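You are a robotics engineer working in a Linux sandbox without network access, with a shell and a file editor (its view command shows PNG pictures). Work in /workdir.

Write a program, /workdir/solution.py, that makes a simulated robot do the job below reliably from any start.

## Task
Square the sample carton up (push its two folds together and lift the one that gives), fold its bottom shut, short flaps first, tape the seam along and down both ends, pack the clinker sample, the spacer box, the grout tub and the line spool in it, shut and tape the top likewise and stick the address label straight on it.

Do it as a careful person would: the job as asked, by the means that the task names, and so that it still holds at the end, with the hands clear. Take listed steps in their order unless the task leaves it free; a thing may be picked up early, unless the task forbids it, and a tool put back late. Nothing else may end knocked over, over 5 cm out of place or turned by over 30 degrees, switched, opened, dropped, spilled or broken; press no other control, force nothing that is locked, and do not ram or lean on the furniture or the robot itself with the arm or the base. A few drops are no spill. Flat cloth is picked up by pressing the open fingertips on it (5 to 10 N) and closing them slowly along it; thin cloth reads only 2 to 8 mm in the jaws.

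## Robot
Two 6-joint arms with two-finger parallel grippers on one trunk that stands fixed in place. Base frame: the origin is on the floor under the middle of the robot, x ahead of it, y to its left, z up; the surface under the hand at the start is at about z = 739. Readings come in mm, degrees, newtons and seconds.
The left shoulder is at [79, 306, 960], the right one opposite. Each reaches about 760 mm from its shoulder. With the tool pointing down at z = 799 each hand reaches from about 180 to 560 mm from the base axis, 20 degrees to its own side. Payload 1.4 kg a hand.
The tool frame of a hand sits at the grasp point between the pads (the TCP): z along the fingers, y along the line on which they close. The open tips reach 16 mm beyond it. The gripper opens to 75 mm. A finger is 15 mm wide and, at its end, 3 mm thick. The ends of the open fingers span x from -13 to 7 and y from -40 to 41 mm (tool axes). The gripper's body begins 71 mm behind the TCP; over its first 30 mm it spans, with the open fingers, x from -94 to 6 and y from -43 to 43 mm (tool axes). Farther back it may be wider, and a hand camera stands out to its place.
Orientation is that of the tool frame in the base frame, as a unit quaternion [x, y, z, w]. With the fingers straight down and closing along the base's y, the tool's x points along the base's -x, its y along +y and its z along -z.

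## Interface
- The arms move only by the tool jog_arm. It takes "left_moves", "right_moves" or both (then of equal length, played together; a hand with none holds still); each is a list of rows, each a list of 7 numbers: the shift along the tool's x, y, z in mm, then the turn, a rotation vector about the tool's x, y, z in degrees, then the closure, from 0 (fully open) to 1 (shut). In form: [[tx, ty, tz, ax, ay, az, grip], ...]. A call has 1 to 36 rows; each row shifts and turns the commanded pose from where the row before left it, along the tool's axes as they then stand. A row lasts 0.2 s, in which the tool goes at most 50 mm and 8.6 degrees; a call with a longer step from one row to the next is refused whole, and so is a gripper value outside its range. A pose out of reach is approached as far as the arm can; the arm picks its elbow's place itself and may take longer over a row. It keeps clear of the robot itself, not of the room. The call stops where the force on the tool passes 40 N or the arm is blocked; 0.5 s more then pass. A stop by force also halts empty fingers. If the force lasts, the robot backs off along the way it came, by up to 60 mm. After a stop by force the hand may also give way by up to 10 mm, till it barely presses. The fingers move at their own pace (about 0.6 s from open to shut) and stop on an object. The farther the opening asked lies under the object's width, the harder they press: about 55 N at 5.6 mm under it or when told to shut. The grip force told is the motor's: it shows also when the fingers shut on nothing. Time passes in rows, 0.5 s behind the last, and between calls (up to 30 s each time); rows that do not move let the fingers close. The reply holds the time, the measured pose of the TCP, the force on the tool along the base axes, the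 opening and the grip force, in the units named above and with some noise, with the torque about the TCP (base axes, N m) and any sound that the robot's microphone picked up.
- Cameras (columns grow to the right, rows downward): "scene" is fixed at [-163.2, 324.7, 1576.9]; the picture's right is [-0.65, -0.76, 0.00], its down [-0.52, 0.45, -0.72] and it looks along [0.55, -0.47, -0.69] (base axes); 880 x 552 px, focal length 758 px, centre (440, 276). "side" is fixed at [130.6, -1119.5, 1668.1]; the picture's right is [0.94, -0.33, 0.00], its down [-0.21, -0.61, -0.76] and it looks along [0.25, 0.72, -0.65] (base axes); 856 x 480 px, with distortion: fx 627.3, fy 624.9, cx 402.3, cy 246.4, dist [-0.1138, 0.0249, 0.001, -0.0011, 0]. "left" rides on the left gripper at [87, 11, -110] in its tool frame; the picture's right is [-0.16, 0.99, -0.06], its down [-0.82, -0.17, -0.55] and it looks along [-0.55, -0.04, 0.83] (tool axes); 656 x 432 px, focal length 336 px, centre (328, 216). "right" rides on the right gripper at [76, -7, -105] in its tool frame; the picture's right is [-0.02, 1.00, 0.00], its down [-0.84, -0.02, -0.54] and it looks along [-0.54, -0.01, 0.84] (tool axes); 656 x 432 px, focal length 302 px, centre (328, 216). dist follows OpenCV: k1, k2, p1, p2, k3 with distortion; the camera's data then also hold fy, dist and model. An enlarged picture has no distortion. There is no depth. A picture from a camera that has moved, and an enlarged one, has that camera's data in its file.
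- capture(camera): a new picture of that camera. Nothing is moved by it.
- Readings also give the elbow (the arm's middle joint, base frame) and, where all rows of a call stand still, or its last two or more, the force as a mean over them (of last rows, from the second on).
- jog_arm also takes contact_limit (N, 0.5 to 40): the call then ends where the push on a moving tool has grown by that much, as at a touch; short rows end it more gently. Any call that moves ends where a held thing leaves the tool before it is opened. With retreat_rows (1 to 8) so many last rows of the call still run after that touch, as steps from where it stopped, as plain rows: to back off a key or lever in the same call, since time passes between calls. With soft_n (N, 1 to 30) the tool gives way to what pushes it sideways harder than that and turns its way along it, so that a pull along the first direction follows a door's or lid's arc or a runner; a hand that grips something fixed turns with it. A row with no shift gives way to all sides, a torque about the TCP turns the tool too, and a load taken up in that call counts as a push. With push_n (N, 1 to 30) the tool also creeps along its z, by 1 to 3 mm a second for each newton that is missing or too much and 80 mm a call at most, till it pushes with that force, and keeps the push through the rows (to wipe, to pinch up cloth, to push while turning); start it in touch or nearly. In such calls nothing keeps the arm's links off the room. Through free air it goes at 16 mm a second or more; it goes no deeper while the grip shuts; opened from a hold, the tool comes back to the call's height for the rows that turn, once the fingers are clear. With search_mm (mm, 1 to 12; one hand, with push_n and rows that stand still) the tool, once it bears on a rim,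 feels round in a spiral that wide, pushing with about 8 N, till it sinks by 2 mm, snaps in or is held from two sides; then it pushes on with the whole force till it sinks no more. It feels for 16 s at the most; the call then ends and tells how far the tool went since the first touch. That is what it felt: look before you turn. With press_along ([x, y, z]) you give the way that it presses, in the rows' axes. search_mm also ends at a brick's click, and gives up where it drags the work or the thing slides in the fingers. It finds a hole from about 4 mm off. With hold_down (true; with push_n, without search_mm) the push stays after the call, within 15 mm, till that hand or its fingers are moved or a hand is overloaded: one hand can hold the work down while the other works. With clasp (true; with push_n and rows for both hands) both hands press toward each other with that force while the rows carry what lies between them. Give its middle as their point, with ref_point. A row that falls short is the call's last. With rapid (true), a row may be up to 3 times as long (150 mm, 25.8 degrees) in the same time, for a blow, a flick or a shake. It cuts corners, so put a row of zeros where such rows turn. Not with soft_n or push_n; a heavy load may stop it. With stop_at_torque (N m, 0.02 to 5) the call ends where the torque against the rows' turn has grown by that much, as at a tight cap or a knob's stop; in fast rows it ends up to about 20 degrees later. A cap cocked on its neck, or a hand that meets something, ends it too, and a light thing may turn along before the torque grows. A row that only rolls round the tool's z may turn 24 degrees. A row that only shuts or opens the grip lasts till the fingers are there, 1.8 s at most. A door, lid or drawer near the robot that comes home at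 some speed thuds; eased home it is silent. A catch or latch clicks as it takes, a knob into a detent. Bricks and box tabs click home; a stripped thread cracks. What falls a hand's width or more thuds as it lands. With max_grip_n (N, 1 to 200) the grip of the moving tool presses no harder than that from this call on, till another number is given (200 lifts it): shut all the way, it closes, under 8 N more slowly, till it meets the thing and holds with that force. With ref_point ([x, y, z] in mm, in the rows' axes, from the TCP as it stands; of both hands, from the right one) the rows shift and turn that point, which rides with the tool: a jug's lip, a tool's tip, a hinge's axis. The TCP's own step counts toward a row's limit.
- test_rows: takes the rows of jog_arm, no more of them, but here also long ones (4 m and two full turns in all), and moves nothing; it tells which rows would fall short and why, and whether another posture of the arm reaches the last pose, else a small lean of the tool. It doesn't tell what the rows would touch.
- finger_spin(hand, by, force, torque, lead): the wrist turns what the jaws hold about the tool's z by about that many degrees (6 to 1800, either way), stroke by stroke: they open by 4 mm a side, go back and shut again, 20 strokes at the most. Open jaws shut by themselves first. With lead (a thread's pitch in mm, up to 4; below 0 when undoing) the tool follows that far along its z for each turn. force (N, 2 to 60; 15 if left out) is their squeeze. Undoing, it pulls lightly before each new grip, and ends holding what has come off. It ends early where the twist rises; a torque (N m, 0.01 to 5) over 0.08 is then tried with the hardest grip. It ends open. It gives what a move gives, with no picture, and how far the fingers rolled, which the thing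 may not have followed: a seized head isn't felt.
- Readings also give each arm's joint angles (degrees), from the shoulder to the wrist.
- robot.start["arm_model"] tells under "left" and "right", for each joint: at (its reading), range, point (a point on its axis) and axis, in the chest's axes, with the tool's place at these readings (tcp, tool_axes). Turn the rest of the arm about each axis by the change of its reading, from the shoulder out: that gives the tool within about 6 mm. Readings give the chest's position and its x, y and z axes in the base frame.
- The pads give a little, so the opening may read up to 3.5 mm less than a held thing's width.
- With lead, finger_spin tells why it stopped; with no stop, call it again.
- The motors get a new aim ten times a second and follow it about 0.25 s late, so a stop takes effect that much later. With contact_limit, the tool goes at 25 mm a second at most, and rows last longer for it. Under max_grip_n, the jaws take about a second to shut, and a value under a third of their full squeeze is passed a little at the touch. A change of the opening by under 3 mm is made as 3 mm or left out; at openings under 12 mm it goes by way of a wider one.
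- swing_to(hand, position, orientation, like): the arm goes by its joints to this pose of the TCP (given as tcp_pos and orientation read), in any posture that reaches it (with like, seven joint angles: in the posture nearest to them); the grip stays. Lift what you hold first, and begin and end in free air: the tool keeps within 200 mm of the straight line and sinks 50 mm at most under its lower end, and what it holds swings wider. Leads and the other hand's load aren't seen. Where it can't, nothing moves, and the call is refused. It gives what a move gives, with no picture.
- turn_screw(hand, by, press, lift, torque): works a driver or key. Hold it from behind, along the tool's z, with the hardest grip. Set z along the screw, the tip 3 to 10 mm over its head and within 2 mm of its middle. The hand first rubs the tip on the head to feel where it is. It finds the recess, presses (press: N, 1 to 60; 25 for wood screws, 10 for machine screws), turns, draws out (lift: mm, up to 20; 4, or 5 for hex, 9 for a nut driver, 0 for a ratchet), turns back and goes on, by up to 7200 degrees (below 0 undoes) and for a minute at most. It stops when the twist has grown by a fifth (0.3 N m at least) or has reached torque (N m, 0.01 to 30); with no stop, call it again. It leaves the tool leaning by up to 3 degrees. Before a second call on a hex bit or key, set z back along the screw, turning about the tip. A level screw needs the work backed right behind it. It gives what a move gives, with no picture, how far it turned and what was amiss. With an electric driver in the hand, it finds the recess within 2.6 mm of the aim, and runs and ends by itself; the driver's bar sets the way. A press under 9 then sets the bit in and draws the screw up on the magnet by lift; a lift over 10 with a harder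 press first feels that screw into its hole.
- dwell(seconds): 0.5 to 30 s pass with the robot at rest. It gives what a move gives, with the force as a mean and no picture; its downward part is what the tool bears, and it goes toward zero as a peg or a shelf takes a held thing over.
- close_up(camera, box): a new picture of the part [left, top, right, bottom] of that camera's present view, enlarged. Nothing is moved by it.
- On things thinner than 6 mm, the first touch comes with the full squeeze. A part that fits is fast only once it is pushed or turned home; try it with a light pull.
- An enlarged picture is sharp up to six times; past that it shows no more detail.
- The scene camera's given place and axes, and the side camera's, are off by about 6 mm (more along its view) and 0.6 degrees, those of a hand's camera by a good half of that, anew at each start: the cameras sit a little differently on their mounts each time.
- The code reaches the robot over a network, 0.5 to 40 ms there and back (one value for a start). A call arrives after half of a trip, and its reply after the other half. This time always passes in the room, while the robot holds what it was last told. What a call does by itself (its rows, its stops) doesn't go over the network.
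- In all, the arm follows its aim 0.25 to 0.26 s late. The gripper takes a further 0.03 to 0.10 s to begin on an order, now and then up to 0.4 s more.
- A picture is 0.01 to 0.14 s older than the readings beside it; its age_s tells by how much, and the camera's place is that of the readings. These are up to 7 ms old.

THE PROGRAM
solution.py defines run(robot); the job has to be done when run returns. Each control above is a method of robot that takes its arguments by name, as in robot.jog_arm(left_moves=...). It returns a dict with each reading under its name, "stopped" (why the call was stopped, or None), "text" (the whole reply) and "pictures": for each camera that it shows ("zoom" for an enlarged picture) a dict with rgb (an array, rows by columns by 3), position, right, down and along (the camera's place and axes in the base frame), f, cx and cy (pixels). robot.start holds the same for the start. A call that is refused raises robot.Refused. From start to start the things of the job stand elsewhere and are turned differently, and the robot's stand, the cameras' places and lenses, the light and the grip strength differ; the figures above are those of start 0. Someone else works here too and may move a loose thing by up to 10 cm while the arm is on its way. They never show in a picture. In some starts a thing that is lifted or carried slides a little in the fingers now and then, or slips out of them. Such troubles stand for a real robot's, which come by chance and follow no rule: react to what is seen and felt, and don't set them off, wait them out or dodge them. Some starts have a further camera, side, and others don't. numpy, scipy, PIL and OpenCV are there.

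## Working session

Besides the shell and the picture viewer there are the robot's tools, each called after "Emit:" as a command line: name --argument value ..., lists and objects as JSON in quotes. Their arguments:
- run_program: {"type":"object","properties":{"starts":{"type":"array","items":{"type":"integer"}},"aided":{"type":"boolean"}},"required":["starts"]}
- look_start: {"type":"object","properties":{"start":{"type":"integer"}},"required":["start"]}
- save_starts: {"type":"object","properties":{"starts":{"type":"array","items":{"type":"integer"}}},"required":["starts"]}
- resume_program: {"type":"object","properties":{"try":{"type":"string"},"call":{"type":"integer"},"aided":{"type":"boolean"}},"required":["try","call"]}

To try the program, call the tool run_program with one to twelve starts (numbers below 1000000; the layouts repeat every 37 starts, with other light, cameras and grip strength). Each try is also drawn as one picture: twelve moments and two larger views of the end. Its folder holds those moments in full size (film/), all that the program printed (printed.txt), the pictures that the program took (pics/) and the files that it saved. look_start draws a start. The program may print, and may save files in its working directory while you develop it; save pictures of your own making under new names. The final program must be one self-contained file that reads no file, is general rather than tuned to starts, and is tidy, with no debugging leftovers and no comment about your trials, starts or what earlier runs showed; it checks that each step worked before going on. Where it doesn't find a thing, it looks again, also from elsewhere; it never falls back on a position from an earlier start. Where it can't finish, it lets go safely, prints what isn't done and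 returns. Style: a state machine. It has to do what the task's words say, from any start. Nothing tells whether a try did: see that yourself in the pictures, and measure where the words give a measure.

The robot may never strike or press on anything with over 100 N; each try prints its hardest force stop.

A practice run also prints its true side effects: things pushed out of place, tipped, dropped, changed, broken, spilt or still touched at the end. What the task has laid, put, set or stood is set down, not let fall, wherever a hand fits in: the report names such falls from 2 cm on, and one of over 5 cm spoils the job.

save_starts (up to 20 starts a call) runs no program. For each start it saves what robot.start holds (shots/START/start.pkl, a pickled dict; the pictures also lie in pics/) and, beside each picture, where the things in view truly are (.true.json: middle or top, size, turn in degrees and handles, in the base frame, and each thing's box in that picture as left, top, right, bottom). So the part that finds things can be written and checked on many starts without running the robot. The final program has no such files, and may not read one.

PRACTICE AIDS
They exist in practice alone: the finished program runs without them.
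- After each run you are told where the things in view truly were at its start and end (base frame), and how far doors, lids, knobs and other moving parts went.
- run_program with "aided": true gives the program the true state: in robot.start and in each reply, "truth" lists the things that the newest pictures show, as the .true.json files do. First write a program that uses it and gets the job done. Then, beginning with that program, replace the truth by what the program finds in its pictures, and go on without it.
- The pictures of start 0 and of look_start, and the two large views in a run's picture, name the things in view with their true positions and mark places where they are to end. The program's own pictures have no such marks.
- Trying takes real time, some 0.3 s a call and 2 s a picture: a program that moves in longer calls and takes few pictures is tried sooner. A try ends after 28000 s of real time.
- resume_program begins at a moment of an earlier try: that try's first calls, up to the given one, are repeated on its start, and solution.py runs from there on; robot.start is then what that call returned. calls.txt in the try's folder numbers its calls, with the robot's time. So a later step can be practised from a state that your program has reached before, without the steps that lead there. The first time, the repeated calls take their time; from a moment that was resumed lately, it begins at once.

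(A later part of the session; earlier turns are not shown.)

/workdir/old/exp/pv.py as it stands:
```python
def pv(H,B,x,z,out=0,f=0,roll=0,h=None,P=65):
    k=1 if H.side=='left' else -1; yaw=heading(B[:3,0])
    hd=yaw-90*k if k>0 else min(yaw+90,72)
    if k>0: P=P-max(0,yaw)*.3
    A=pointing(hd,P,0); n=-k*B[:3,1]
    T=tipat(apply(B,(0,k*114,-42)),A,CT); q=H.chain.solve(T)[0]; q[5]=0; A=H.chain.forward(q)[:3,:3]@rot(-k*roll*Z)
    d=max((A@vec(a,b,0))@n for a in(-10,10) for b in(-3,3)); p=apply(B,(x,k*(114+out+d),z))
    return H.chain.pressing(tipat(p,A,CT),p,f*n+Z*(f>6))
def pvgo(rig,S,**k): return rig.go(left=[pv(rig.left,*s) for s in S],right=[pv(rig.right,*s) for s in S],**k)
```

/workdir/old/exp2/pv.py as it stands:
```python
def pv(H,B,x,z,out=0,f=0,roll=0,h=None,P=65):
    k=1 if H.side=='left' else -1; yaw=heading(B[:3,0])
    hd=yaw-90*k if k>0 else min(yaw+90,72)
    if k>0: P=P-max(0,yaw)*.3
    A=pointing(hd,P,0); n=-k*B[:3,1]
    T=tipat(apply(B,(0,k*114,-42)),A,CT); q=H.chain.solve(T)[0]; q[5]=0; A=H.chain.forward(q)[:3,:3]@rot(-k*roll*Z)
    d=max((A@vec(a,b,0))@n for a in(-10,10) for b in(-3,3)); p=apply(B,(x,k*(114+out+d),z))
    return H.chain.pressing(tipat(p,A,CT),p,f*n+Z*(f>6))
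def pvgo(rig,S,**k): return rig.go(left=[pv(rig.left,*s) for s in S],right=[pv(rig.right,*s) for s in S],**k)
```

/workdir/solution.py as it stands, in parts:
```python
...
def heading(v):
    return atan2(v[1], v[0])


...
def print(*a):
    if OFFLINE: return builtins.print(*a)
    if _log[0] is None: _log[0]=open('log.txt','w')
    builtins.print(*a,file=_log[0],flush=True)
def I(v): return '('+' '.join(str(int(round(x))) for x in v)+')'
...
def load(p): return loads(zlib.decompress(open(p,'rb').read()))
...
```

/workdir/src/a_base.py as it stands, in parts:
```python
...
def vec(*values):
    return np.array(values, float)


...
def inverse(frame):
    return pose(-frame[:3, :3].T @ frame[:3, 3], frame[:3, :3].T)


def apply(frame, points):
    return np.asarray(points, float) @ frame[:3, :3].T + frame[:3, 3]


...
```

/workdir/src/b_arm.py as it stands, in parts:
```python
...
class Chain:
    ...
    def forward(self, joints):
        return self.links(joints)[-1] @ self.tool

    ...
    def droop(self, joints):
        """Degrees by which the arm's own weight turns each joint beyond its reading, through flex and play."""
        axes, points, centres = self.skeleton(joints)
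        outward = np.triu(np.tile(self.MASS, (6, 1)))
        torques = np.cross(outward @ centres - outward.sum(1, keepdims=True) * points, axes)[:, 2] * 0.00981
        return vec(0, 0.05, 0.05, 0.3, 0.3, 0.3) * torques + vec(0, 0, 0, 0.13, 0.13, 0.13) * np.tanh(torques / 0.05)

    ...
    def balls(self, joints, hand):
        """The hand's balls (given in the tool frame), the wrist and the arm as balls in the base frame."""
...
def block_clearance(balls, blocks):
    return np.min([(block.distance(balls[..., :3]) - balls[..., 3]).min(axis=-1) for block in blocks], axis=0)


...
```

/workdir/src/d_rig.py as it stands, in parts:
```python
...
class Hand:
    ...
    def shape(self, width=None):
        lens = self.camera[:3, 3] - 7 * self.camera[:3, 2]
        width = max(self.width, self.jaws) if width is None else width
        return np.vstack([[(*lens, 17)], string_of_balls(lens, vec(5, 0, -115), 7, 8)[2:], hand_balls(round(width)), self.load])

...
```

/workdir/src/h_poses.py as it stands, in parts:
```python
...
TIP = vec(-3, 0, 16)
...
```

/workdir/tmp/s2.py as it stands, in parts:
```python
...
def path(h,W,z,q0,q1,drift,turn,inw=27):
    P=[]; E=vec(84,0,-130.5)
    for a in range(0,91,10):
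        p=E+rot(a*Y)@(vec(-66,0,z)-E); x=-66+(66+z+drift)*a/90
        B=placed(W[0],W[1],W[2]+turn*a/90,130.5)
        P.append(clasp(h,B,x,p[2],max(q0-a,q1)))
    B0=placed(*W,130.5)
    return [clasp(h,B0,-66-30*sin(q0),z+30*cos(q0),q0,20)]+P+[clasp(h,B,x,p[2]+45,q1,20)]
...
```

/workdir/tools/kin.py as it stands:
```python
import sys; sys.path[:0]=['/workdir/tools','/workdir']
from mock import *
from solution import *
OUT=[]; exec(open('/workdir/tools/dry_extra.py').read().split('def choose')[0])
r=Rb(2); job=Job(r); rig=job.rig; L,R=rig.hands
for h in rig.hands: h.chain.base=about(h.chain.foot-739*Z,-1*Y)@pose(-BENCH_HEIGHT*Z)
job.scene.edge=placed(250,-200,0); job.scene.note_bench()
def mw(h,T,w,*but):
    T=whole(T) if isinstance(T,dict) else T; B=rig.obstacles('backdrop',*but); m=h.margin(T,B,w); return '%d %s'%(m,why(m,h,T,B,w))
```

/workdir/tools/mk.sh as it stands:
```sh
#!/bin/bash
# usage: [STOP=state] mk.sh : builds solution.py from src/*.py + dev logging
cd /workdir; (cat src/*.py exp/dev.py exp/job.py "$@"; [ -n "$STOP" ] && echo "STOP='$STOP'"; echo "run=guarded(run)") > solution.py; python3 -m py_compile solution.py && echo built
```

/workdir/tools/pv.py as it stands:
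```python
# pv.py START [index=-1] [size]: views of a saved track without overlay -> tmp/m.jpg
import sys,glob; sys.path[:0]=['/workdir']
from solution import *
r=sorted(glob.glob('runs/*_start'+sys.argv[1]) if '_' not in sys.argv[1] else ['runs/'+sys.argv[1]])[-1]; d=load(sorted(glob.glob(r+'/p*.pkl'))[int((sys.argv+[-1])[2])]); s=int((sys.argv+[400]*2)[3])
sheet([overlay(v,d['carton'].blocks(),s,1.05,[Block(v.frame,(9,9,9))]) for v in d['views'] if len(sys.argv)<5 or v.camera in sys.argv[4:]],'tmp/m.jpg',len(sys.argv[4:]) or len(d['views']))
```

```bash
cd /workdir && cat src/i_scene.py; sed -n 41,99p src/g_things.py
```

```text
# ---------------------------------------------------------------- the scene

LINE_OF_SIGHT = unit((-0.3, 0, 0.95))


class Scene:
    """Where the things are, as last seen, and the ways to look at them."""

    def __init__(self, rig):
        self.rig, self.places, self.views = rig, {}, []
        self.carton = self.edge = None

    def note(self, name, place, floor=0.0):
        self.places[name] = vec(*place)
        self.rig.things[name] = [block.moved(pose(floor * Z)) for block in KINDS[name].shape(*place)]
        if name == CARTON:
            self.carton = Carton(*place, True, False, 2)

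    def note_carton(self, carton):
        self.carton, self.rig.things[CARTON] = carton, carton.blocks()

    def survey(self):
        """Look over the bench from many sides, calibrate on these views and find the bench in them."""
        rig, views, postures = self.rig, [], []
        rig.things = {"unseen": [Block(pose((600, 0, -39)), (900, 2000, 340)), Block(pose((820, 0, 111)), (400, 2000, 500))]}
        rig.right.travel(rig.right.chain.forward(vec(*SURVEY["right"][-1])), 0)
        for hand in rig.hands:
            for joints in SURVEY[hand.side]:
                hand.travel(hand.chain.forward(vec(*joints)), 0)
                hand.move(hand.aim)
                views.append(rig.see(hand.side))
                postures.append([rig.left.joints, rig.right.joints])
        for y in (130, -200, -530):
            views += rig.close_ups(vec(480, y, 0), 270)
        calibrate(rig, views, postures + postures[-1:] * (len(views) - len(postures)))
        self.edge = placed(*scan(bench_edge, (), np.arange(-14, 14, 0.5), views,
                                 lambda grid: (abs(grid[..., 1] + 200) < 3) & (grid[..., 0] < 430))[0])
        self.note_bench()
        return views

    def note_bench(self):
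        """The bench counts as a little lower than it is; a slanted wall stands for all that is at its back."""
        backdrop = self.edge @ pose((400, 0, 0), rot(35 * Y)) @ pose((100, 0, 150))
        self.rig.things = {"bench": [Block(self.edge @ pose((400, 0, -60)), (800, 2000, 100))],
                           "backdrop": [Block(backdrop, (200, 2000, 400))]}

    def clear_of(self, points, *but):
        """How far each point is from the nearest known thing on the bench."""
        blocks = self.rig.obstacles("bench", "backdrop", *but)
        return np.min([np.full(points.shape[:-1], 999.0), *(block.distance(points) for block in blocks)], axis=0)

    def find(self, name, views, radius=math.inf, least=0.35):
        """Look for a thing in these views within a radius of its last place; tell whether it was found."""
        kind, last = KINDS[name], self.places.get(name)
        sizes = kind.sizes if last is None else last[3:]
        spread = [4, 4, 0.7 * np.ptp(kind.yaws[:2]), *(0.06 * (last is None) * size for size in sizes)]
        others = self.rig.obstacles("bench", "backdrop", name)

        def allowed(grid):
            coarse = self.clear_of(grid[::4, ::4] * (1, 1, 0) + 20 * Z, name) > 5
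            near = True if last is None else np.linalg.norm(grid[..., :2] - last[:2], axis=-1) < radius
            return cv2.resize(np.uint8(coarse), grid.shape[1::-1]) * near * (apply(inverse(self.edge), grid)[..., 0] > 0)

        def fitted(guess):
            middle = vec(*guess[:2], 20)
            nearest = sorted((view for view in views if view.frames(middle)), key=lambda view: view.scale(middle))
            return fit(kind.shape, [*guess, *sizes], spread, nearest[:6], others)

        def fits():
            if last is not None:
                yield fitted(last[:3])
            yield from map(fitted, scan(kind.shape, sizes, kind.yaws, views, allowed))

        best, quality = best_of(fits(), lambda result: result[1], math.inf if last is None else 0.45)
        self.quality = quality
        if quality > least:
            self.note(name, best[0])
        return quality > least

    def review(self, names):
        """Note which of these things new pictures plainly show elsewhere; tell whether there are any."""
        views, moved = self.glance(vec(450, -170, 20), 400), False
        for name in names:
            last, carton = self.places[name], self.carton
            if self.find(name, views, 130, 0.42) and norm(self.places[name][:2] - last[:2]) > 9:
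                moved = True
            else:
                self.note(name, last)
                self.carton = carton
        return moved

    def viewpoint(self, hand, point, distance, turn=0):
        """A free pose from which the hand's camera looks at a point."""
        bearing = hand.bearing(point) + turn
        poses = (pose(point, pointing(bearing + aside, pitch)) @ pose(-hand.camera[:3, 3] - far * distance * LINE_OF_SIGHT)
                 for far in (1, 1.3, 0.85) for aside in (0, -25, 25, -50, 50) for pitch in (15, 30, 0, 45))
        return choose(poses, lambda tool: min(hand.margin([tool]), ball_clearance(hand.sweep([tool]), hand.other.body())),
                      "look at the work", enough=30, least=10)

    def look(self, hand, point, distance=330, turn=0):
        hand.travel(self.viewpoint(hand, point, distance, turn))
        hand.move(hand.aim)
        return self.rig.see(hand.side)

    def locate(self, name, hand):
        """Find a thing again, first from where the hand is and then from elsewhere; tell how far it has moved."""
        last = self.places.get(name, vec(460, 300 * hand.way - 100))
        middle = vec(*last[:2], 20)
        views = [self.rig.see(hand.side), *self.rig.close_ups(middle, 250)]
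        for turn, radius in ((0, 130), (35, 160), (-35, 250), (None, math.inf)):
            if self.find(name, views, radius):
                return norm(self.places[name][:2] - last[:2])
            if turn is not None:
                views.append(self.look(hand, middle, 380, turn))
        raise Trouble(f"the {name} is not to be seen")

    def glance(self, centre, radius):
        """New pictures from where the hands are and from the fixed cameras."""
        return [*(self.rig.see(side) for side in SIDES), *self.rig.close_ups(centre, radius)]

    def track(self, shift=6.0, turn=2.5, corner=0.0, flaps=0.0, unknown=(), rivals=()):
        """Correct the carton's state by new pictures and tell whether it was found.

        The numbers tell how unsure each part of the state is; unknown flaps may stand at any angle;
        rivals are quite other states that it may be in.
        """
        self.views = self.glance(self.carton.frame[:3, 3], 260)
        spread = vec(shift, shift, turn, corner, flaps, flaps, flaps, flaps)
        cartons = [self.carton, *rivals]
        carton, quality = self.best_fit(cartons, spread)
        if quality < 0.38:
            offsets = itertools.product(range(-120, 121, 48), range(-120, 121, 48), (0, -20, 20))
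            starts = (start.moved(start.place + offset) for offset, start in itertools.product(offsets, cartons))
            carton, quality = self.best_fit([carton, self.best_fit(starts, (16, 16, 8, 0, 0, 0, 0, 0))[0]], spread)
        self.quality = quality
        if quality > 0.28:
            self.note_carton(carton)
            for k in unknown:
                self.expect({k: self.flap_angle(k)})
        return quality > 0.28

    def best_fit(self, cartons, spread):
        """Of some guesses at the carton, the one that can be fitted best to the last views, fitted, and how well."""
        others = self.rig.obstacles("bench", "backdrop", CARTON)

        def fitted(old):
            def carton_at(x, y, yaw, corner, *flaps):
                return Carton(x, y, yaw, old.lying, old.sealed, corner, flaps)

            state, quality = fit(lambda *state: carton_at(*state).blocks(), (*old.place, old.corner, *old.flaps), spread, self.views, others)
            return carton_at(*state), quality

        return max(map(fitted, cartons), key=lambda result: result[1])

    def flap_angle(self, k, benefit=0.08):
        """The angle at which a flap shows best; the expected one has the benefit of the doubt."""
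        others = self.carton.blocks()
        del others[k]
        fits = (fit(lambda angle: [self.carton.flap(k, angle)], [start], [2], self.views, others) for start in range(-18, 91, 6))
        return max((quality + benefit * (abs(angle - self.carton.flaps[k]) < 12), angle) for (angle,), quality in fits)[1]

    def contrast(self, spot, aside, outward):
        """How much a spot of the carton stands out from the card beside it in the last views that face it; None if unseen."""
        points = apply(self.carton.frame, np.outer((-1, 0, 1), aside)[:, None] + np.outer(range(-6, 7, 3), X) + spot)
        colours = [contrasts(view.colours(points)).mean(1) for view in self.views
                   if unit(apply(inverse(self.carton.frame), view.frame[:3, 3]) - spot) @ outward > (0.05 if outward[2] else 0.5)
                   and in_sight(view, points.reshape(-1, 3), self.rig.obstacles("bench", "backdrop")).all()]
        return max((min(norm(middle - one), norm(middle - other)) for one, middle, other in colours), default=None)

    def covered(self, spots, aside, outward=Z):
        """For each of the spots that is in sight, whether something other than card shows there."""
        return [value > 0.075 for value in (self.contrast(spot, aside, outward) for spot in spots) if value is not None]

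    def tape_shows(self):
        """Whether the last views show tape along the seam, and whether on each end wall, as far as that is in sight."""
        top = self.covered([(0, y, TOP + 2) for y in range(-90, 91, 30)], 45 * X)
        ends = (self.covered([(0, way * (END + 3), z) for z in (24, 30)], 45 * X, way * Y) for way in (1, -1))
        return 2 * sum(top) > len(top), *(any(end) or not end for end in ends)

    def label_shows(self):
        return any(self.covered([(x, y, TOP + 2) for x in (-40, -55) for y in (-20, 0, 20)], 85 * Y))

    def label_place(self, expected, spread):
        """The label's middle and turn (x, y, yaw) on the carton, as the last views show it near a pose."""
        def blocks(*miss):
            return [Block(expected @ pose(miss[:3], rot(miss[3:])), (76, 114, 1))]

        miss, quality = fit(blocks, np.zeros(6), spread, self.views)
        seen_label(self, expected, miss, quality, blocks(*miss))
        miss *= quality > 0.3
        return vec(*(inverse(self.carton.frame) @ blocks(*miss)[0].frame)[:2, 3], miss[5])

    def read_flaps(self):
        """Take the angles of all flaps from the last views; what lies under a folded flap is shut, and likely so under tape."""
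        self.expect(dict.fromkeys(range(4), 90))
        front = self.flap_angle(FRONT, 0.15 * self.tape_shows()[0])
        self.expect({FRONT: front, BACK: front})
        self.expect({BACK: self.flap_angle(BACK, 0.15 if front > 72 else 0.05)})
        for k in (LEFT, RIGHT) * int(self.carton.flaps[2:].max() < 22):
            self.expect({k: self.flap_angle(k, 0)})

    def expect(self, angles):
        """Take some flaps (number: angle) to stand otherwise."""
        old = self.carton
        self.note_carton(Carton(*old.place, old.lying, old.sealed, old.corner, [angles.get(*flap) for flap in enumerate(old.flaps)]))

def bench_edge(x, y, yaw):
    return [Block(placed(x, y, yaw), (1, 900, 1))]


LEFT, RIGHT, FRONT, BACK = range(4)


class Carton:
    """The carton's shape. Its frame sits in the middle of the tube: z to the end in work, y to the left wall.

    Flaps are listed left, right, front, back; 0 degrees is in line with the wall and 90 is shut.
    """

    def __init__(self, x, y, yaw, lying, sealed, corner=90.0, flaps=(0, 0, 0, 0)):
        self.place, self.lying, self.sealed, self.corner, self.flaps = vec(x, y, yaw), lying, sealed, corner, vec(*flaps)
        self.across = vec(sin(corner), -cos(corner), 0)
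        if lying:
            self.frame = placed(x, y, yaw, 4) @ pose(axes=rot(-90 * Y)) @ pose(80 * self.across)
        else:
            self.frame = placed(x, y, yaw, 54.5 if sealed else 130.5)

    def moved(self, place):
        return Carton(*place, self.lying, self.sealed, self.corner, self.flaps)

    def wall(self, k):
        """The frame in the middle of a wall: x outward, z as the carton's."""
        side = vec(-self.across[1], self.across[0], 0)
        middle, outward = ((110 * Y, side), (-110 * Y, -side), (-80 * self.across, -X), (80 * self.across, X))[k]
        return self.frame @ pose(middle + 2 * outward, axes_zx(Z, outward))

    def flap(self, k, angle, end=1):
        length, hinge = (154, 46.5) if k < 2 else (214, 50.5)
        return Block(self.wall(k) @ pose((-2, 0, end * hinge), rot(-end * angle * Y)) @ pose((2, 0, end * 40)), (4, length, 80))

    def blocks(self):
        """The flaps in work, the walls, and the other flaps unless it stands on them shut."""
        return ([self.flap(k, angle) for k, angle in enumerate(self.flaps)]
                + [Block(self.wall(k), (4, 160, 93) if k < 2 else (4, 220, 101)) for k in range(4)]
                + [self.flap(k, 90 * self.sealed, -1) for k in range(4) if self.lying or not self.sealed])


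def flat_carton(x, y, yaw):
    return Carton(x, y, yaw, True, False, 2).blocks()


Kind = collections.namedtuple("Kind", "shape sizes yaws")
HALF_TURN = range(0, 180, 10)
KINDS = {
    "sample carton": Kind(flat_carton, (), range(-60, 61, 2)),
    "label feeder": Kind(feeder, (), range(-48, 49, 6)),
    "tape gun": Kind(tape_gun, (), range(-120, 121, 3)),
    "spare roll": Kind(functools.partial(drum, "orange", None, 0.74), (103, 49), [0]),
    "crayon pack": Kind(functools.partial(cuboid, "yellow"), (151, 60, 22), HALF_TURN),
    "grout tub": Kind(functools.partial(drum, "blue", "blue", 0.82), (54, 38), [0]),
    "line spool": Kind(functools.partial(drum, None, "orange", 0.8), (52, 37), [0]),
    "spacer box": Kind(functools.partial(cuboid, "green"), (80, 48, 35), HALF_TURN),
    "clinker sample": Kind(functools.partial(cuboid, "brick"), (115, 52, 25), HALF_TURN),
}
```

```bash
cd /workdir && cut -c1-170 runs/092_start22/log.txt | head -60
```

```text
1 SURVEY
  gauge (-17 1 0) -0.3 resid 0.7 W (445, -250, 30) ['scene', 'side']
140 CLEAR
  149 find tape gun (448 -626 -17) q0.61 err (3 0 -1)
  175 find tape gun (434 -640 -3) q0.57 err (2 3 0)
175 CLEAR
175 DRAW
  194 drawn (-1 0 -4)(0 -2 2) d(-1 -15 -18)(0 0 0) W2 F 0 -0 -0 0 L(4 155 97)f(6 2 4)w0.0 R(8 -70 -11)f(7 2 3)w0.0 
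  205 find sample carton (446 -279 -42) q0.53 err (0 0 0)
  goal (445 -280 -41)
205 CLEAR
205 SQUARE
  creep 0.8
  creep 0.3
  256 span -0.5 d(46 22 -2)(1 0 0) W38 F 0 -0 0 0 L(-44 174 -9)f(-2 7 0)w0.0 R(46 -175 -7)f(3 -7 2)w0.0 
  270 over d(-41 27 28)(14 0 0) W30 F ? -0 ? 0 R(51 -37 -32)f(0 0 1)w0.0 
  284 track (477 -173 -27) W30 (0 0 0 0) q0.52 | true d(0 -1 -1)(0 0 0) W30 F 0 -0 1 0
  at square
  286 trouble d(0 -1 -1)(0 0 0) W30 F 0 -0 1 0 
Trouble in trying to square the carton up: the carton did not open
286 RECOVER
  302 track (479 -174 -28) W30 (0 1 0 0) q0.54 | true d(0 -1 0)(0 0 0) W30 F 0 -0 ? 0
302 CLEAR
  311 find spacer box (397 57 96) q0.47 err (0 -1 1)
  320 find spacer box (398 58 95) q0.52 err (1 0 0)
  at clear>park>bring>take
  340 trouble d(0 -1 1)(0 0 0) W30 F 0 -0 1 0 
Trouble in trying to square the carton up: the left hand did not get the spacer box
340 RECOVER
  358 track (478 -175 -28) W30 (0 1 0 -1) q0.54 | true d(-1 -1 0)(0 0 0) W30 F 0 -0 ? 0
358 CLEAR
  367 find spacer box (397 57 95) q0.52 err (1 -1 0)
  at clear>park>bring>take
  387 trouble d(-1 -1 0)(0 0 0) W30 F 0 -0 1 0 
Trouble in trying to square the carton up: the left hand did not get the spacer box
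387 RECOVER
  405 track (477 -174 -27) W30 (1 0 0 0) q0.53 | true d(0 0 -1)(0 0 0) W30 F 0 -0 ? 0
405 CLEAR
  414 find spacer box (397 57 95) q0.53 err (1 -1 0)
  at clear>park>bring>take>jog
  432 trouble d(0 0 -1)(0 0 0) W30 F 0 -0 1 0 L(41 222 148)f(0 1 0)w14.7 
Trouble in trying to square the carton up: stopped in row 3 (left hand): the held thing left the tool; the commanded pose is now the measured one
432 RECOVER
  441 find spacer box (398 57 96) q0.51 err (1 -1 1)
  453 track (478 -174 -27) W30 (1 0 1 0) q0.55 | true d(0 -1 0)(0 0 0) W30 F 0 -0 ? 0
453 CLEAR
  462 find spacer box (398 58 95) q0.53 err (1 1 0)
  at clear>park>bring>take
  482 trouble d(0 -1 0)(0 0 0) W30 F 0 -0 1 0 
Trouble in trying to square the carton up: the left hand did not get the spacer box
482 RECOVER
  500 track (478 -174 -27) W30 (0 0 0 0) q0.54 | true d(0 -1 0)(0 0 0) W30 F 0 -0 ? 0
500 CLEAR
  511 find spacer box (398 58 94) q0.53 err (1 1 0)
  at clear>park>bring>take
  531 trouble  
Trouble in trying to square the carton up: the left hand did not get the spacer box
531 RECOVER
  549 track (477 -175 -27) W30 (0 -1 1 0) q0.55 | true d(-1 0 -1)(0 0 0) W30 F 0 -0 ? 0
549 CLEAR
```

```bash
cd /workdir && awk '($1>=250 && $1<=274) || ($1>=326 && $1<=338)' runs/092_start22/trace.txt | cut -c1-230; cat src/j_squaring.py
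```

```text
250 <genexpr><square L(0 192 -6)e(2 -9 0)f(2 9 4)w0.0 R(40 -179 -10)e(-8 -2 -2)f(0 -9 0)w0.0 d(20 8 -1)(1 0 0) W16 F 0 -0 0 ?  | (39 81 44 -2 63 29)(44 81 44 0 54 31) (-53 42 99 54 70 3)(-50 42 100 56 61 6)
252 <genexpr><square L(0 194 -6)e(2 -8 0)f(1 8 2)w0.0 R(63 -170 -11)e(-10 -5 -3)f(2 -10 0)w0.0 d(31 13 -1)(1 0 0) W26 F 0 -0 0 ?  | (39 81 43 0 63 29)(43 81 44 0 56 31) (-51 38 99 57 70 5)(-49 39 99 57 62 8)
254 <genexpr><square L(1 196 -7)e(3 -5 0)f(-2 7 0)w0.0 R(91 -153 -12)e(-7 -8 -4)f(3 -7 2)w0.0 d(46 22 -2)(1 0 0) W38 F 0 -0 0 ?  | (38 81 43 -1 63 29)(42 81 44 0 58 30) (-48 34 98 61 70 8)(-46 35 98 59 64 10)
257 <genexpr><square L(0 200 -7)e(2 -1 0)f(1 2 1)w0.0 R(112 -42 -21)e(-37 -15 -13)f(0 -3 3)w0.0 d(77 79 -3)(2 0 0) W86 F 0 -0 0 ?  | (38 81 43 0 63 29)(40 81 44 -1 62 29) (-29 32 94 58 70 27)(-28 32 94 57 70 28)
259 <genexpr><square L(-16 149 -3)e(-16 12 4)f(-1 2 -1)w0.0 d(29 9 -2)(4 -1 -14) W85 F 0 -0 0 ?  | (35 73 43 10 64 26)(36 72 42 10 62 27)
261 <genexpr><travel L(104 420 516)e(1 -1 0)f(0 1 -1)w0.0 d(-41 26 29)(14 0 0) W30 F ? -0 1 0  | (-18 10 102 59 87 1)(-18 9 103 59 87 1)
263 <genexpr><travel L(108 382 590)e(-2 1 1)f(-1 -1 0)w0.0 d(-41 26 29)(14 0 0) W30 F ? -0 1 0  | (-25 1 111 65 90 -3)(-25 1 111 66 91 -3)
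266 <genexpr><square R(10 -1 -12)e(-13 0 -4)f(0 0 1)w0.0 d(-41 26 29)(14 0 0) W30 F ? -0 1 0  | (-14 40 88 49 63 45)(-13 40 89 48 63 45)
268 <genexpr><square R(10 -1 -12)e(-13 0 -4)f(0 0 1)w0.0 d(-41 26 29)(14 0 0) W30 F ? -0 1 0  | (-14 40 88 49 63 45)(-13 40 89 48 63 45)
271 <genexpr><square R(113 -115 -7)e(1 1 1)f(-1 0 2)w0.0 d(-41 27 29)(14 0 0) W30 F ? -0 1 0  | (-30 27 87 73 63 27)(-30 27 87 73 64 27)
273 <genexpr><travel L(224 76 321)e(1 -2 1)f(0 0 0)w75.0 d(-41 27 29)(14 0 0) W30 F ? -0 1 0  | (55 -12 106 37 89 3)(55 -12 106 37 89 3)
327 <genexpr><take L(26 226 131)e(41 0 -38)f(8 0 -1)w68.1 d(0 -1 0)(0 0 0) W30 F 0 -0 1 0  | (22 33 126 -30 43 -49)(22 36 128 -22 45 -47)
329 <genexpr><settle L(25 222 132)e(40 -3 -38)f(10 0 -1)w68.4 d(0 -1 0)(0 0 0) W30 F 0 -0 1 0  | (22 33 126 -30 42 -49)(22 37 128 -20 45 -47)
331 <genexpr><settle L(25 224 132)e(40 -2 -38)f(10 0 0)w68.4 d(0 -1 0)(0 0 0) W30 F 0 -0 1 0  | (22 33 126 -29 42 -49)(22 37 128 -19 46 -47)
333 <genexpr><grip L(31 219 135)e(45 -6 -35)f(12 0 2)w34.2 d(0 -1 0)(0 0 0) W30 F 0 -0 1 0  | (22 33 125 -29 40 -49)(22 37 128 -19 46 -47)
335 <genexpr><grip L(25 224 133)e(40 -1 -37)f(11 0 0)w68.4 d(0 -1 0)(0 0 0) W30 F 0 -0 1 0  | (22 33 126 -29 42 -49)(22 37 128 -19 46 -47)
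337 <genexpr><take L(47 228 179)e(-5 2 8)f(-1 0 0)w68.1 d(0 -1 1)(0 0 0) W30 F 0 -0 1 0  | (22 22 125 -4 45 -47)(22 22 124 -4 46 -47)


# ---------------------------------------------------------------- squaring the carton up

OPENING = ((0, 2), (6, 2.8), (12, 3.7), (17, 4.5), (21, 6), (18, 9), (14, 14), (11, 22), (10, 32), (9, 44))  # newtons, degrees
PUSHES = ((0, 1), (-2, 1.1), (2, 1.1), (-1, 1.2), (1, 1.2))  # how much higher and harder each attempt pushes
RISING = ((8, 57), (8, 70), (10, 82), (14, 92))


def foremost(way, axes):
    """From the middle of the shut fingers' end to its corner or edge that faces the other hand."""
    return np.clip(100 * way * axes[0], (-10, -3, 0), (10, 3, 0))


@functools.lru_cache(maxsize=None)
def pokes(way):
    """Tool axes in which nothing but that corner or edge meets a fold, the plainest first."""
    flanks = np.array([(x, y, -12) for x in (-23, 10) for y in (-5, 5)])
    options = [pointing(way * swing, way * lean, roll) @ rot(tilt * Y)
               for swing in (0, 25) for tilt in (0, -12, 12, -24, 24, -36, -48)
               for lean in ((35, 48, 22, 62) if way > 0 else (16,)) for roll in (-90, 90)]
    return [axes for axes in options if (way * (flanks - foremost(way, axes)) @ axes[0]).max() < -0.4]


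def fingertip(hand, frame, point, axes, force=(0, 0, 0)):
    """That corner or edge on a point, or as low over it as the bench allows; all is given in a frame."""
    spot = foremost(hand.way, axes)
    lowest = axes[2] @ spot + np.abs(axes[2]) @ (10, 3, 0) - 0.7
    return touching(hand, apply(frame, np.maximum(point, (-math.inf, -math.inf, lowest))), frame[:3, :3] @ axes,
                    frame[:3, :3] @ force, TIP + spot)


def fold_stop(hand, folds, axes, harder=1, start=2):
    """The left hand's legs in squaring: its tips stand against the left fold, at x = -110 of a frame."""
    def at(force=0, corner=2, x=0, up=0):
        push, on_bench = force * cos(0.88 * max(corner, start)), not up and axes[2] @ foremost(1, axes) > 1
        return fingertip(hand, folds, (x - 110, 0, up + 3), axes, (push, 0, -(3 + push / 5) * on_bench))

    return {"reach": [at(x=-7, up=80), at(x=-7, up=12), fingertip(hand, folds, (-117, 0, 0), axes, -3 * Z)],
            "aim": [at(up=1), at()],
            "open": [at(harder * force, corner) for force, corner in OPENING],
            "undo": [at(8, 22), at(8), at(), at(x=-8, up=8), at(x=-20, up=80)],
            "rise": [at(*stage) for stage in RISING],
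            "leave": [at(x=-8, up=8), at(x=-20, up=80)]}


def fold_push(hand, folds, axes, harder=1, start=2):
    """The right hand's legs in squaring: its tips press into the crease of the right fold and lead it up and over."""
    def at(force=0, corner=start, out=0, up=0):
        corner = max(corner, start * (out <= 0))
        slope = np.interp(corner, (0, 92, 110, 122), (0, 81, 81, 69))
        point = (110 + (160 + out) * cos(corner), 0, up + 3 + (160 + out) * sin(corner))
        return fingertip(hand, folds, point, axes, -force * vec(cos(slope), 0, sin(slope)))

    return {"reach": [at(0, 2, 14, 70), at(0, 2, 14, 8), fingertip(hand, folds, (284, 0, 0), axes, -3 * Z)],
            "aim": [at(0, corner, 14) for corner in np.linspace(2, start, 1 + int(start // 8))],
            "creep": [at(out=19), at(out=6)],
            "open": [at(harder * force, corner, -2) for force, corner in OPENING],
            "undo": [at(8, 22), at(8), at(), at(out=14, up=8), at(out=14, up=70)],
            "rise": [at(*stage) for stage in RISING],
            "over": [at(12, 100), at(8, 110), at(5, 122), at(5, 136)],
            "leave": [at(2, 122), at(1, 108), at(0, 94), at(0, 90, 0, 40)]}


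def dragging(hand, start, goal, spot, pitch):
    """A hand's legs in drawing the flat carton over the bench with the fingertips pressed on a spot of it."""
    def at(share, up=0, force=(0, 0, 0)):
        point = apply(blend(placed(*start), placed(*goal), share), (*spot, 10 + up))
        return touching(hand, point, pointing(hand.bearing(point), pitch), force, TIP + 10 * X)

    way = (at(1).tool - at(0).tool)[:3, 3]
    pull = 3 * way / max(norm(way), 25) - 7 * Z
    return {"reach": [at(0, 60), at(0), at(0, 0, -7 * Z)], "draw": [at(share, 0, pull) for share in (0, 0.5, 1)],
            "leave": [at(1, 0, -4 * Z), at(1), at(1, 60)]}


class Squaring:
    """A plan for opening the flat carton at a place: each hand's axes, the room that they have and the space that all takes."""

    def __init__(self, rig, place, loose):
        self.rig, self.loose = rig, loose
        self.place, self.folds = place, placed(*place[:2], place[2] - 90) @ pose(-5 * X)
        self.ways, self.axes = {rig.left: fold_stop, rig.right: fold_push}, {}
        fixed = rig.obstacles("backdrop", CARTON, GUN, *LOADS)
        self.space = np.vstack([outline(self.carton(corner).blocks(), 30) for corner in (2, 135)])
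        self.margin = block_clearance(self.space, rig.obstacles("bench", "backdrop", CARTON, GUN, *LOADS))
        for hand in rig.hands:
            if self.margin > -4:
                options = sorted(pokes(hand.way), key=lambda axes: -min(10, self.room_at_fold(hand, axes, fixed + loose)))
                self.axes[hand], margin = best_of(options, functools.partial(self.room, hand, fixed), 7)
                self.margin = min(self.margin, margin)
                self.space = np.vstack([self.space, hand.sweep(whole(self.legs(hand)), 0)])

    def allows_drawing(self, start):
        """Whether the carton can be drawn here and may end a little off; the space grows to cover that."""
        nearby = [Squaring(self.rig, self.place + vec(*miss), self.loose) for miss in ((8, 8, -2), (8, -8, 2))]
        way = [outline(flat_carton(*place), 30) for place in np.linspace(start, self.place, 5)[1:]]
        self.space = np.vstack([self.space, *way, *(plan.space for plan in nearby)])
        room = min(block_clearance(np.vstack(way), self.rig.things[FEEDER]), *(plan.margin for plan in nearby))
        return room > 2 and bool(self.drawing(start, GUN, *LOADS))

    def drawing(self, start, *but):
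        """Each hand's legs in drawing the carton here; one hand alone can shift it but not turn it."""
        blocks, (left, right) = self.rig.obstacles("backdrop", CARTON, *but), self.rig.hands
        teams = [{left: (80, 30), right: (-150, -210)}, {right: (-80, -110, -50)}]
        for team in teams[:1 + (abs(self.place[2] - start[2]) < 4)]:
            best = {hand: best_of((dragging(hand, start, self.place, (x, y), pitch)
                                   for pitch in (15, 30, 45, 58) for x in (0, -45, -105) for y in ys),
                                  lambda legs: hand.margin(whole(legs), blocks, 0), 8) for hand, ys in team.items()}
            if all(margin > 2 for _, margin in best.values()):
                return {hand: legs for hand, (legs, _) in best.items()}
        return {}

    def carton(self, corner):
        return Carton(*self.folds[:2, 3], self.place[2], True, False, corner)

    def legs(self, hand, offset=(0, 0, 0), harder=1, start=2):
        return self.ways[hand](hand, self.folds @ pose(offset), self.axes[hand], harder, start)

    def room_at_fold(self, hand, axes, blocks):
        return hand.margin([fingertip(hand, self.folds, (87 - 203 * hand.way, 0, 6), axes)], blocks, 0)

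    def room(self, hand, blocks, axes):
        margin = self.room_at_fold(hand, axes, blocks)
        if margin < -4:
            return margin
        legs = self.ways[hand](hand, self.folds, axes)
        body = hand.sweep(legs["rise"][-1:], 0)
        return min(hand.margin(whole(legs), blocks, 0), block_clearance(body[body[:, 3] > 8], self.carton(90).blocks()) + 7)
```

```bash
cd /workdir && ls runs/092_start22/film | tr '\n' ' '; for n in 329 376 423 471 520 ; do sed -n ${n}p runs/092_start22/calls.txt; done; python3 tools/pv.py 22 -1 420 scene side; python3 - <<'E'
import sys,glob; sys.path[:0]=['/workdir']
from solution import *
d=load(sorted(glob.glob('runs/092_start22/p*.pkl'))[-1])
for n,b in d['things'].items(): print(n,I(b[0].frame[:3,3]),'%.0f'%heading(b[0].frame[:3,0]),I(2*b[0].half))
F=sorted(glob.glob('runs/092_start22/film/*.png'))
cv2.imwrite('tmp/m.jpg',np.vstack([np.hstack([cv2.imread(F[i])[40:340,80:560] for i in r]) for r in ((5,6,7),(8,9,10))]))
E
```

```text
00_0s.png 01_24s.png 02_62s.png 03_99s.png 04_130s.png 05_183s.png 06_247s.png 07_297s.png 08_373s.png 09_462s.png 10_641s.png 11_711s.png 329 397.6 s jog_arm
376 452.6 s jog_arm
423 507.2 s jog_arm
471 560.0 s jog_arm
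520 614.1 s jog_arm
bench (586 -195 -60) 1 (800 2000 100)
backdrop (754 -192 66) 1 (200 2000 400)
sample carton (421 -98 45) 63 (4 154 80)
label feeder (478 32 75) -23 (115 77 1)
spare roll (428 -775 24) 0 (106 106 48)
crayon pack (430 266 11) 13 (154 62 21)
grout tub (382 148 19) 0 (59 59 39)
line spool (245 176 18) 0 (53 53 36)
clinker sample (272 47 11) 84 (121 54 23)
tape gun (434 -640 29) -3 (108 108 48)
spacer box (398 57 17) 93 (78 48 34)
```

View /workdir/tmp/m.jpg

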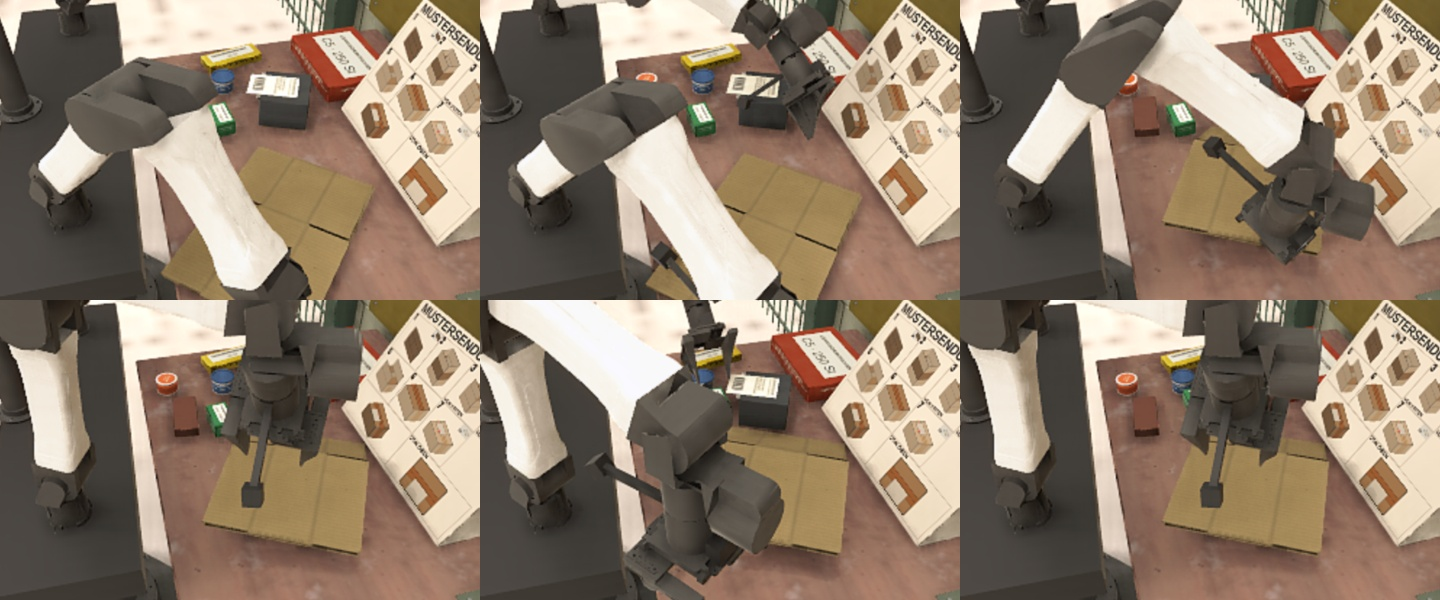

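```bash
cd /workdir && for s in 23 24 25 26 27 28 29 31 32 33 34; do echo "== $s"; grep -A1 -E ' over d|STAND|TRUE_UP' runs/092_start$s/log.txt | grep -v '^--' | head -4 | cut -c1-110 | grep -v STAND;  grep -A2 TRUE_UP runs/092_start$s/log.txt | cut -c1-150; done; for r in runs/09[12]_*; do n=$(grep -m1 ' span ' $r/log.txt | awk '{print $1}'); echo ${r#runs/} $(grep -B6 -m1 ' span ' $r/log.txt | grep 'find sample' | tail -1 | awk '{print $7}') $(awk -v n=$n '$1==n+1' $r/trace.txt | cut -d'|' -f1 | sed 's/.* R(/R(/; s/F .*//'); done
```

```text
== 23
  203 over d(-24 51 -2)(0 0 0) W135 F ? -0 0 0 R(57 -53 4)f(11 -4 0)w0.0 
  217 track (419 -95 6) W89 (0 0 0 0) q0.51 | true d(-1 1 0)(0 0 0) W89 F 0 -0 0 0
  234 light d(-1 0 -1)(0 0 0) W89 F 0 -0 0 -3 R(80 -6 95)f(0 0 0)w11.2 
== 24
  275 over d(-10 40 2)(0 0 0) W118 F ? -0 0 0 R(74 -78 0)f(6 2 -1)w0.0 
  289 track (487 -274 4) W63 (0 0 0 0) q0.55 | true d(0 -1 -1)(0 0 0) W63 F 0 -0 0 0
  306 light d(-4 1 -3)(-3 3 0) W54 F 0 -0 0 -10 R(67 -7 99)f(0 0 0)w17.4 
330 TRUE_UP
  351 apart d(4 -38 2)(0 0 2) W135 F 0 -0 -0 0 L(56 67 110)f(2 -3 2)w2.6 R(-59 -65 103)f(-2 2 -1)w2.6 
  372 track (498 -204 38) W90 (1 0 1 -1) q0.52 | true d(0 0 1)(0 0 0) W89 F 0 -0 0 0
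== 25
  237 over d(-24 62 -1)(0 0 0) W135 F ? -0 0 0 R(52 -64 -3)f(7 -2 -1)w0.0 
  251 track (419 -82 19) W89 (0 0 0 0) q0.50 | true d(0 0 0)(0 0 0) W89 F 0 -0 0 0
  268 light d(0 0 -1)(-1 0 0) W88 F 0 -0 0 -9 R(85 -5 92)f(1 0 0)w7.2 
== 26
  266 over d(-7 33 -6)(-2 0 0) W114 F ? -0 0 0 R(74 -81 -4)f(5 1 -1)w0.0 
  280 track (425 -131 16) W58 (0 0 0 0) q0.54 | true d(1 0 1)(0 0 0) W59 F 0 -0 0 0
  295 light d(-4 2 -1)(-3 3 0) W49 F 0 -0 0 -10 R(63 -12 98)f(0 0 0)w17.9 
319 TRUE_UP
  340 apart d(7 -39 2)(0 0 2) W135 F -0 -1 -0 0 L(55 65 110)f(2 -4 2)w2.7 R(-60 -60 102)f(-2 3 -1)w2.7 
  361 track (492 -202 37) W91 (-1 -1 1 0) q0.52 | true d(-1 0 2)(0 0 0) W91 F -0 -1 0 0
== 27
  276 over d(-16 46 -4)(-1 0 0) W126 F ? 0 0 0 R(65 -65 2)f(2 0 0)w0.0 
  290 track (423 -71 9) W73 (0 0 0 0) q0.54 | true d(0 -1 0)(0 0 0) W74 F 0 0 0 0
  309 light d(-1 -2 -1)(-1 0 0) W71 F 0 0 0 -8 R(80 -27 93)f(0 0 0)w8.1 
333 TRUE_UP
  352 apart d(3 -37 2)(0 0 2) W135 F 0 0 -0 0 L(56 67 105)f(2 -3 1)w2.7 R(-59 -67 101)f(-3 2 -1)w2.7 
  373 track (486 -199 35) W88 (1 0 1 -1) q0.47 | true d(1 1 1)(0 0 0) W88 F 0 0 0 0
== 28
  237 over d(-24 59 -4)(-1 0 0) W135 F ? -0 0 0 R(60 -55 1)f(10 -2 2)w0.0 
  251 track (506 -234 -10) W89 (0 0 0 0) q0.53 | true d(-1 -1 -1)(0 0 0) W89 F 0 -0 0 0
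  268 light d(-1 -1 -2)(0 0 0) W89 F 0 -0 0 -6 R(82 43 95)f(0 0 0)w9.5 
== 29
  321 over d(-7 34 -1)(-1 0 0) W114 F ? -0 0 0 R(78 -82 -4)f(6 1 0)w0.0 
  335 track (537 -307 -10) W58 (0 0 0 0) q0.58 | true d(0 -1 1)(0 0 0) W58 F 0 -0 0 0
  354 light d(-3 7 3)(-3 6 0) W44 F 0 -0 0 -10 R(66 -58 93)f(0 0 0)w3.5 
376 TRUE_UP
  397 apart d(4 -42 2)(-1 -1 1) W135 F 0 -1 0 0 L(58 70 111)f(2 -2 1)w2.8 R(-58 -66 103)f(-2 2 -1)w2.5 
  418 track (476 -229 32) W88 (1 -2 2 0) q0.54 | true d(-3 -1 1)(0 0 0) W88 F 0 -1 0 -0
== 31
  308 over d(-24 62 -4)(0 0 0) W135 F ? -0 0 0 R(62 -56 4)f(9 -2 2)w0.0 
  322 track (458 -306 11) W88 (0 0 0 0) q0.51 | true d(0 1 -3)(0 0 0) W89 F 0 -0 0 0
  339 light d(0 1 -6)(1 1 0) W89 F 0 -0 0 -7 R(80 -38 99)f(0 0 0)w14.6 
== 32
  233 over d(-22 50 1)(-1 -2 0) W135 F ? -0 2 0 R(58 -53 2)f(10 -4 -1)w0.0 
  247 track (426 -220 -5) W88 (0 0 0 0) q0.49 | true d(0 0 -1)(0 0 0) W88 F 0 -0 1 0
  266 light d(0 -1 -3)(0 0 0) W87 F 0 -0 1 -6 R(80 -7 98)f(0 0 0)w15.1 
== 33
  427 over d(-22 37 1)(-8 -2 0) W135 F ? -0 2 0 R(62 -52 -8)f(12 -6 2)w0.0 
  441 track (411 -274 10) W90 (0 0 0 0) q0.52 | true d(-1 0 -1)(0 0 0) W89 F 0 -0 1 0
  458 light d(0 -2 -4)(-1 0 0) W88 F 0 -0 1 -6 R(79 36 99)f(0 0 0)w21.9 
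== 34
  367 over d(-24 63 -5)(-2 0 0) W135 F ? -0 0 0 R(60 -54 1)f(10 -2 0)w0.0 
  381 track (471 -270 -4) W88 (0 0 0 0) q0.54 | true d(-1 0 1)(0 0 0) W88 F 1 -0 0 0
  400 light d(0 0 -3)(-1 1 0) W87 F 1 -0 0 -7 R(81 -5 95)f(0 0 0)w15.2 
091_start11 R(156 -33 -5)e(-2 -9 1)f(15 -4 -1)w0.0 d(77 81 -1)(-1 0 0) W88
091_start12 -9) R(156 -29 -4)e(-1 -6 1)f(14 -2 0)w0.0 d(78 85 -5)(-2 0 -1) W89
091_start14 R(158 -35 -6)e(-2 -10 3)f(13 -2 2)w0.0 d(78 80 0)(0 0 -1) W87
091_start15 R(156 -41 -1)e(-5 -15 7)f(16 -5 3)w0.0 d(78 79 -1)(-3 0 -1) W84
091_start16 R(158 -33 -3)e(0 -9 3)f(14 -3 1)w0.0 d(78 80 0)(-1 0 -1) W88
091_start17 -25) R(154 -29 2)e(1 -7 2)f(15 -4 0)w0.0 d(78 84 1)(0 0 -1) W89
091_start18 -29) R(154 -29 1)e(-2 -6 1)f(12 -2 -1)w0.0 d(78 84 -1)(0 0 -1) W89
091_start19 -43) R(154 -31 1)e(-1 -6 1)f(16 -3 1)w0.0 d(78 83 2)(0 0 0) W90
091_start2 24) R(157 -34 0)e(-3 -9 7)f(16 -4 2)w0.0 d(78 81 3)(0 0 -1) W88
091_start20 0) R(155 -34 -4)e(-4 -9 5)f(14 -4 1)w0.0 d(77 82 2)(-1 0 0) W87
091_start21 9) R(157 -28 -4)e(-3 -4 5)f(13 -3 3)w0.0 d(78 84 2)(0 0 -1) W90
091_start7 5) R(155 -33 -4)e(-2 -10 1)f(16 -3 -1)w0.0 d(78 81 1)(0 0 0) W88
092_start22 -42) R(112 -42 -21)e(-37 -15 -13)f(0 -3 3)w0.0 d(77 79 -3)(2 0 0) W86
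092_start23 R(154 -25 1)e(-1 -2 1)f(12 -2 -1)w0.0 d(78 85 -2)(0 0 -1) W92
092_start24 R(157 -31 0)e(-5 -7 8)f(15 -3 2)w0.0 d(78 83 3)(0 0 -1) W88
092_start25 R(153 -32 -6)e(-3 -7 2)f(15 -2 1)w0.0 d(78 86 -1)(0 0 0) W88
092_start26 R(156 -32 -5)e(-2 -8 1)f(15 -2 2)w0.0 d(78 82 -4)(-2 0 0) W89
092_start27 10) R(153 -28 -2)e(-2 -5 -2)f(12 -2 3)w0.0 d(78 83 -3)(-1 0 -1) W90
092_start28 R(156 -31 -4)e(-3 -7 5)f(14 -3 1)w0.0 d(78 83 -2)(-1 0 -1) W88
092_start29 R(159 -35 -3)e(-6 -10 6)f(15 -3 1)w0.0 d(78 80 0)(-1 0 -1) W86
092_start31 R(158 -34 -2)e(-3 -10 6)f(14 -4 1)w0.0 d(78 82 1)(0 0 -1) W87
092_start32 -4) R(156 -31 -1)e(-1 -7 -1)f(13 -2 0)w0.0 d(78 82 0)(0 0 -1) W89
092_start33 R(159 -36 -6)e(-3 -12 3)f(16 -3 1)w0.0 d(78 79 3)(0 0 -1) W86
092_start34 R(153 -43 -3)e(-4 -19 2)f(15 -6 -1)w0.0 d(76 78 -2)(-2 0 0) W82
```

```bash
cd /workdir && grep -A16 '^def hand_balls' src/b_arm.py; cat > tmp/k.py <<'E'
exec(open('/workdir/tools/kin.py').read())
import glob
d=load(sorted(glob.glob('runs/092_start22/p*.pkl'))[1]); c=d['carton']; print(c.place)
for q,tip in (((22,33,126,-30,43,-49),(26,226,131)),((22,22,125,-4,45,-47),(47,228,179))):
    q=vec(*q); T=L.chain.forward(q+L.chain.droop(q)); off=apply(c.frame,tip)-apply(T,TIP); B=L.chain.balls(q+L.chain.droop(q),L.shape(68)); B[:,:3]+=off; print(I(off),I(apply(c.frame,tip)),np.round(T[:3,:3].T,2).tolist())
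    for n,b in d['things'].items():
        cl=[block_clearance(B[i:i+1],b) for i in range(len(B))]; i=int(np.argmin(cl))
        if cl[i]<30: print('  ',n,'%.0f'%cl[i],I(apply(inverse(T),B[i,:3]-off)),B[i,3])
E
python3 tmp/k.py; awk '($1>=321 && $1<=327)' runs/092_start22/trace.txt | cut -c1-200; grep -i 'leant\|>>' runs/092_start22/*.txt | head
```

```text
def hand_balls(width):
    """Motor, palm and fingers as balls in the tool frame."""
    balls = [(-44, 0, z, 31) for z in (-115, -145, -175)]
    balls += [(x, y, -78, 14) for x in (-80, -44, -8) for y in (-32, 0, 32)]
    for way in (-1, 1):
        for back in (0, 0.25, 0.5, 0.75, 1):
            radius = 2 + 10 * back
            balls += [(x, way * (width / 2 + radius), 14 - 68 * back, radius)
                      for x in np.linspace(-11 - 71 * back, 7 - radius, 2 + int(2 * back))]
    return np.array(balls, float)


class Block:
    """A box, or a cylinder along its frame's z."""

    def __init__(self, frame, size, colour=None):
        """The size of a box has three numbers, that of a cylinder two."""
[ 478.9 -174.2  -27.5]
(-10 1 -7) (435 25 70) [[0.21, 0.48, -0.85], [0.95, 0.1, 0.28], [0.22, -0.87, -0.44]]
   label feeder -2 (5 36 14) 2.0
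   grout tub 9 (86 1 -110) 17.0
(-10 3 -8) (393 49 91) [[-0.02, 0.57, -0.82], [0.99, 0.12, 0.06], [0.13, -0.81, -0.57]]
   label feeder 10 (5 36 14) 2.0
321 <genexpr><take L(35 226 165)e(7 0 -6)f(2 0 -1)w68.1 d(0 -1 0)(0 0 0) W30 F 0 -0 1 0  | (22 26 126 -13 44 -47)(22 27 126 -12 44 -48)
323 <genexpr><settle L(35 224 165)e(6 -2 -5)f(3 0 1)w68.1 d(0 -1 0)(0 0 0) W30 F 0 -0 1 0  | (22 26 126 -13 44 -48)(22 27 126 -11 44 -48)
325 <genexpr><settle L(34 224 165)e(5 -1 -5)f(4 0 -1)w68.1 d(0 -1 0)(0 0 0) W30 F 0 -0 1 0  | (22 26 126 -13 44 -48)(22 28 127 -10 45 -47)
327 <genexpr><take L(26 226 131)e(41 0 -38)f(8 0 -1)w68.1 d(0 -1 0)(0 0 0) W30 F 0 -0 1 0  | (22 33 126 -30 43 -49)(22 36 128 -22 45 -47)
```

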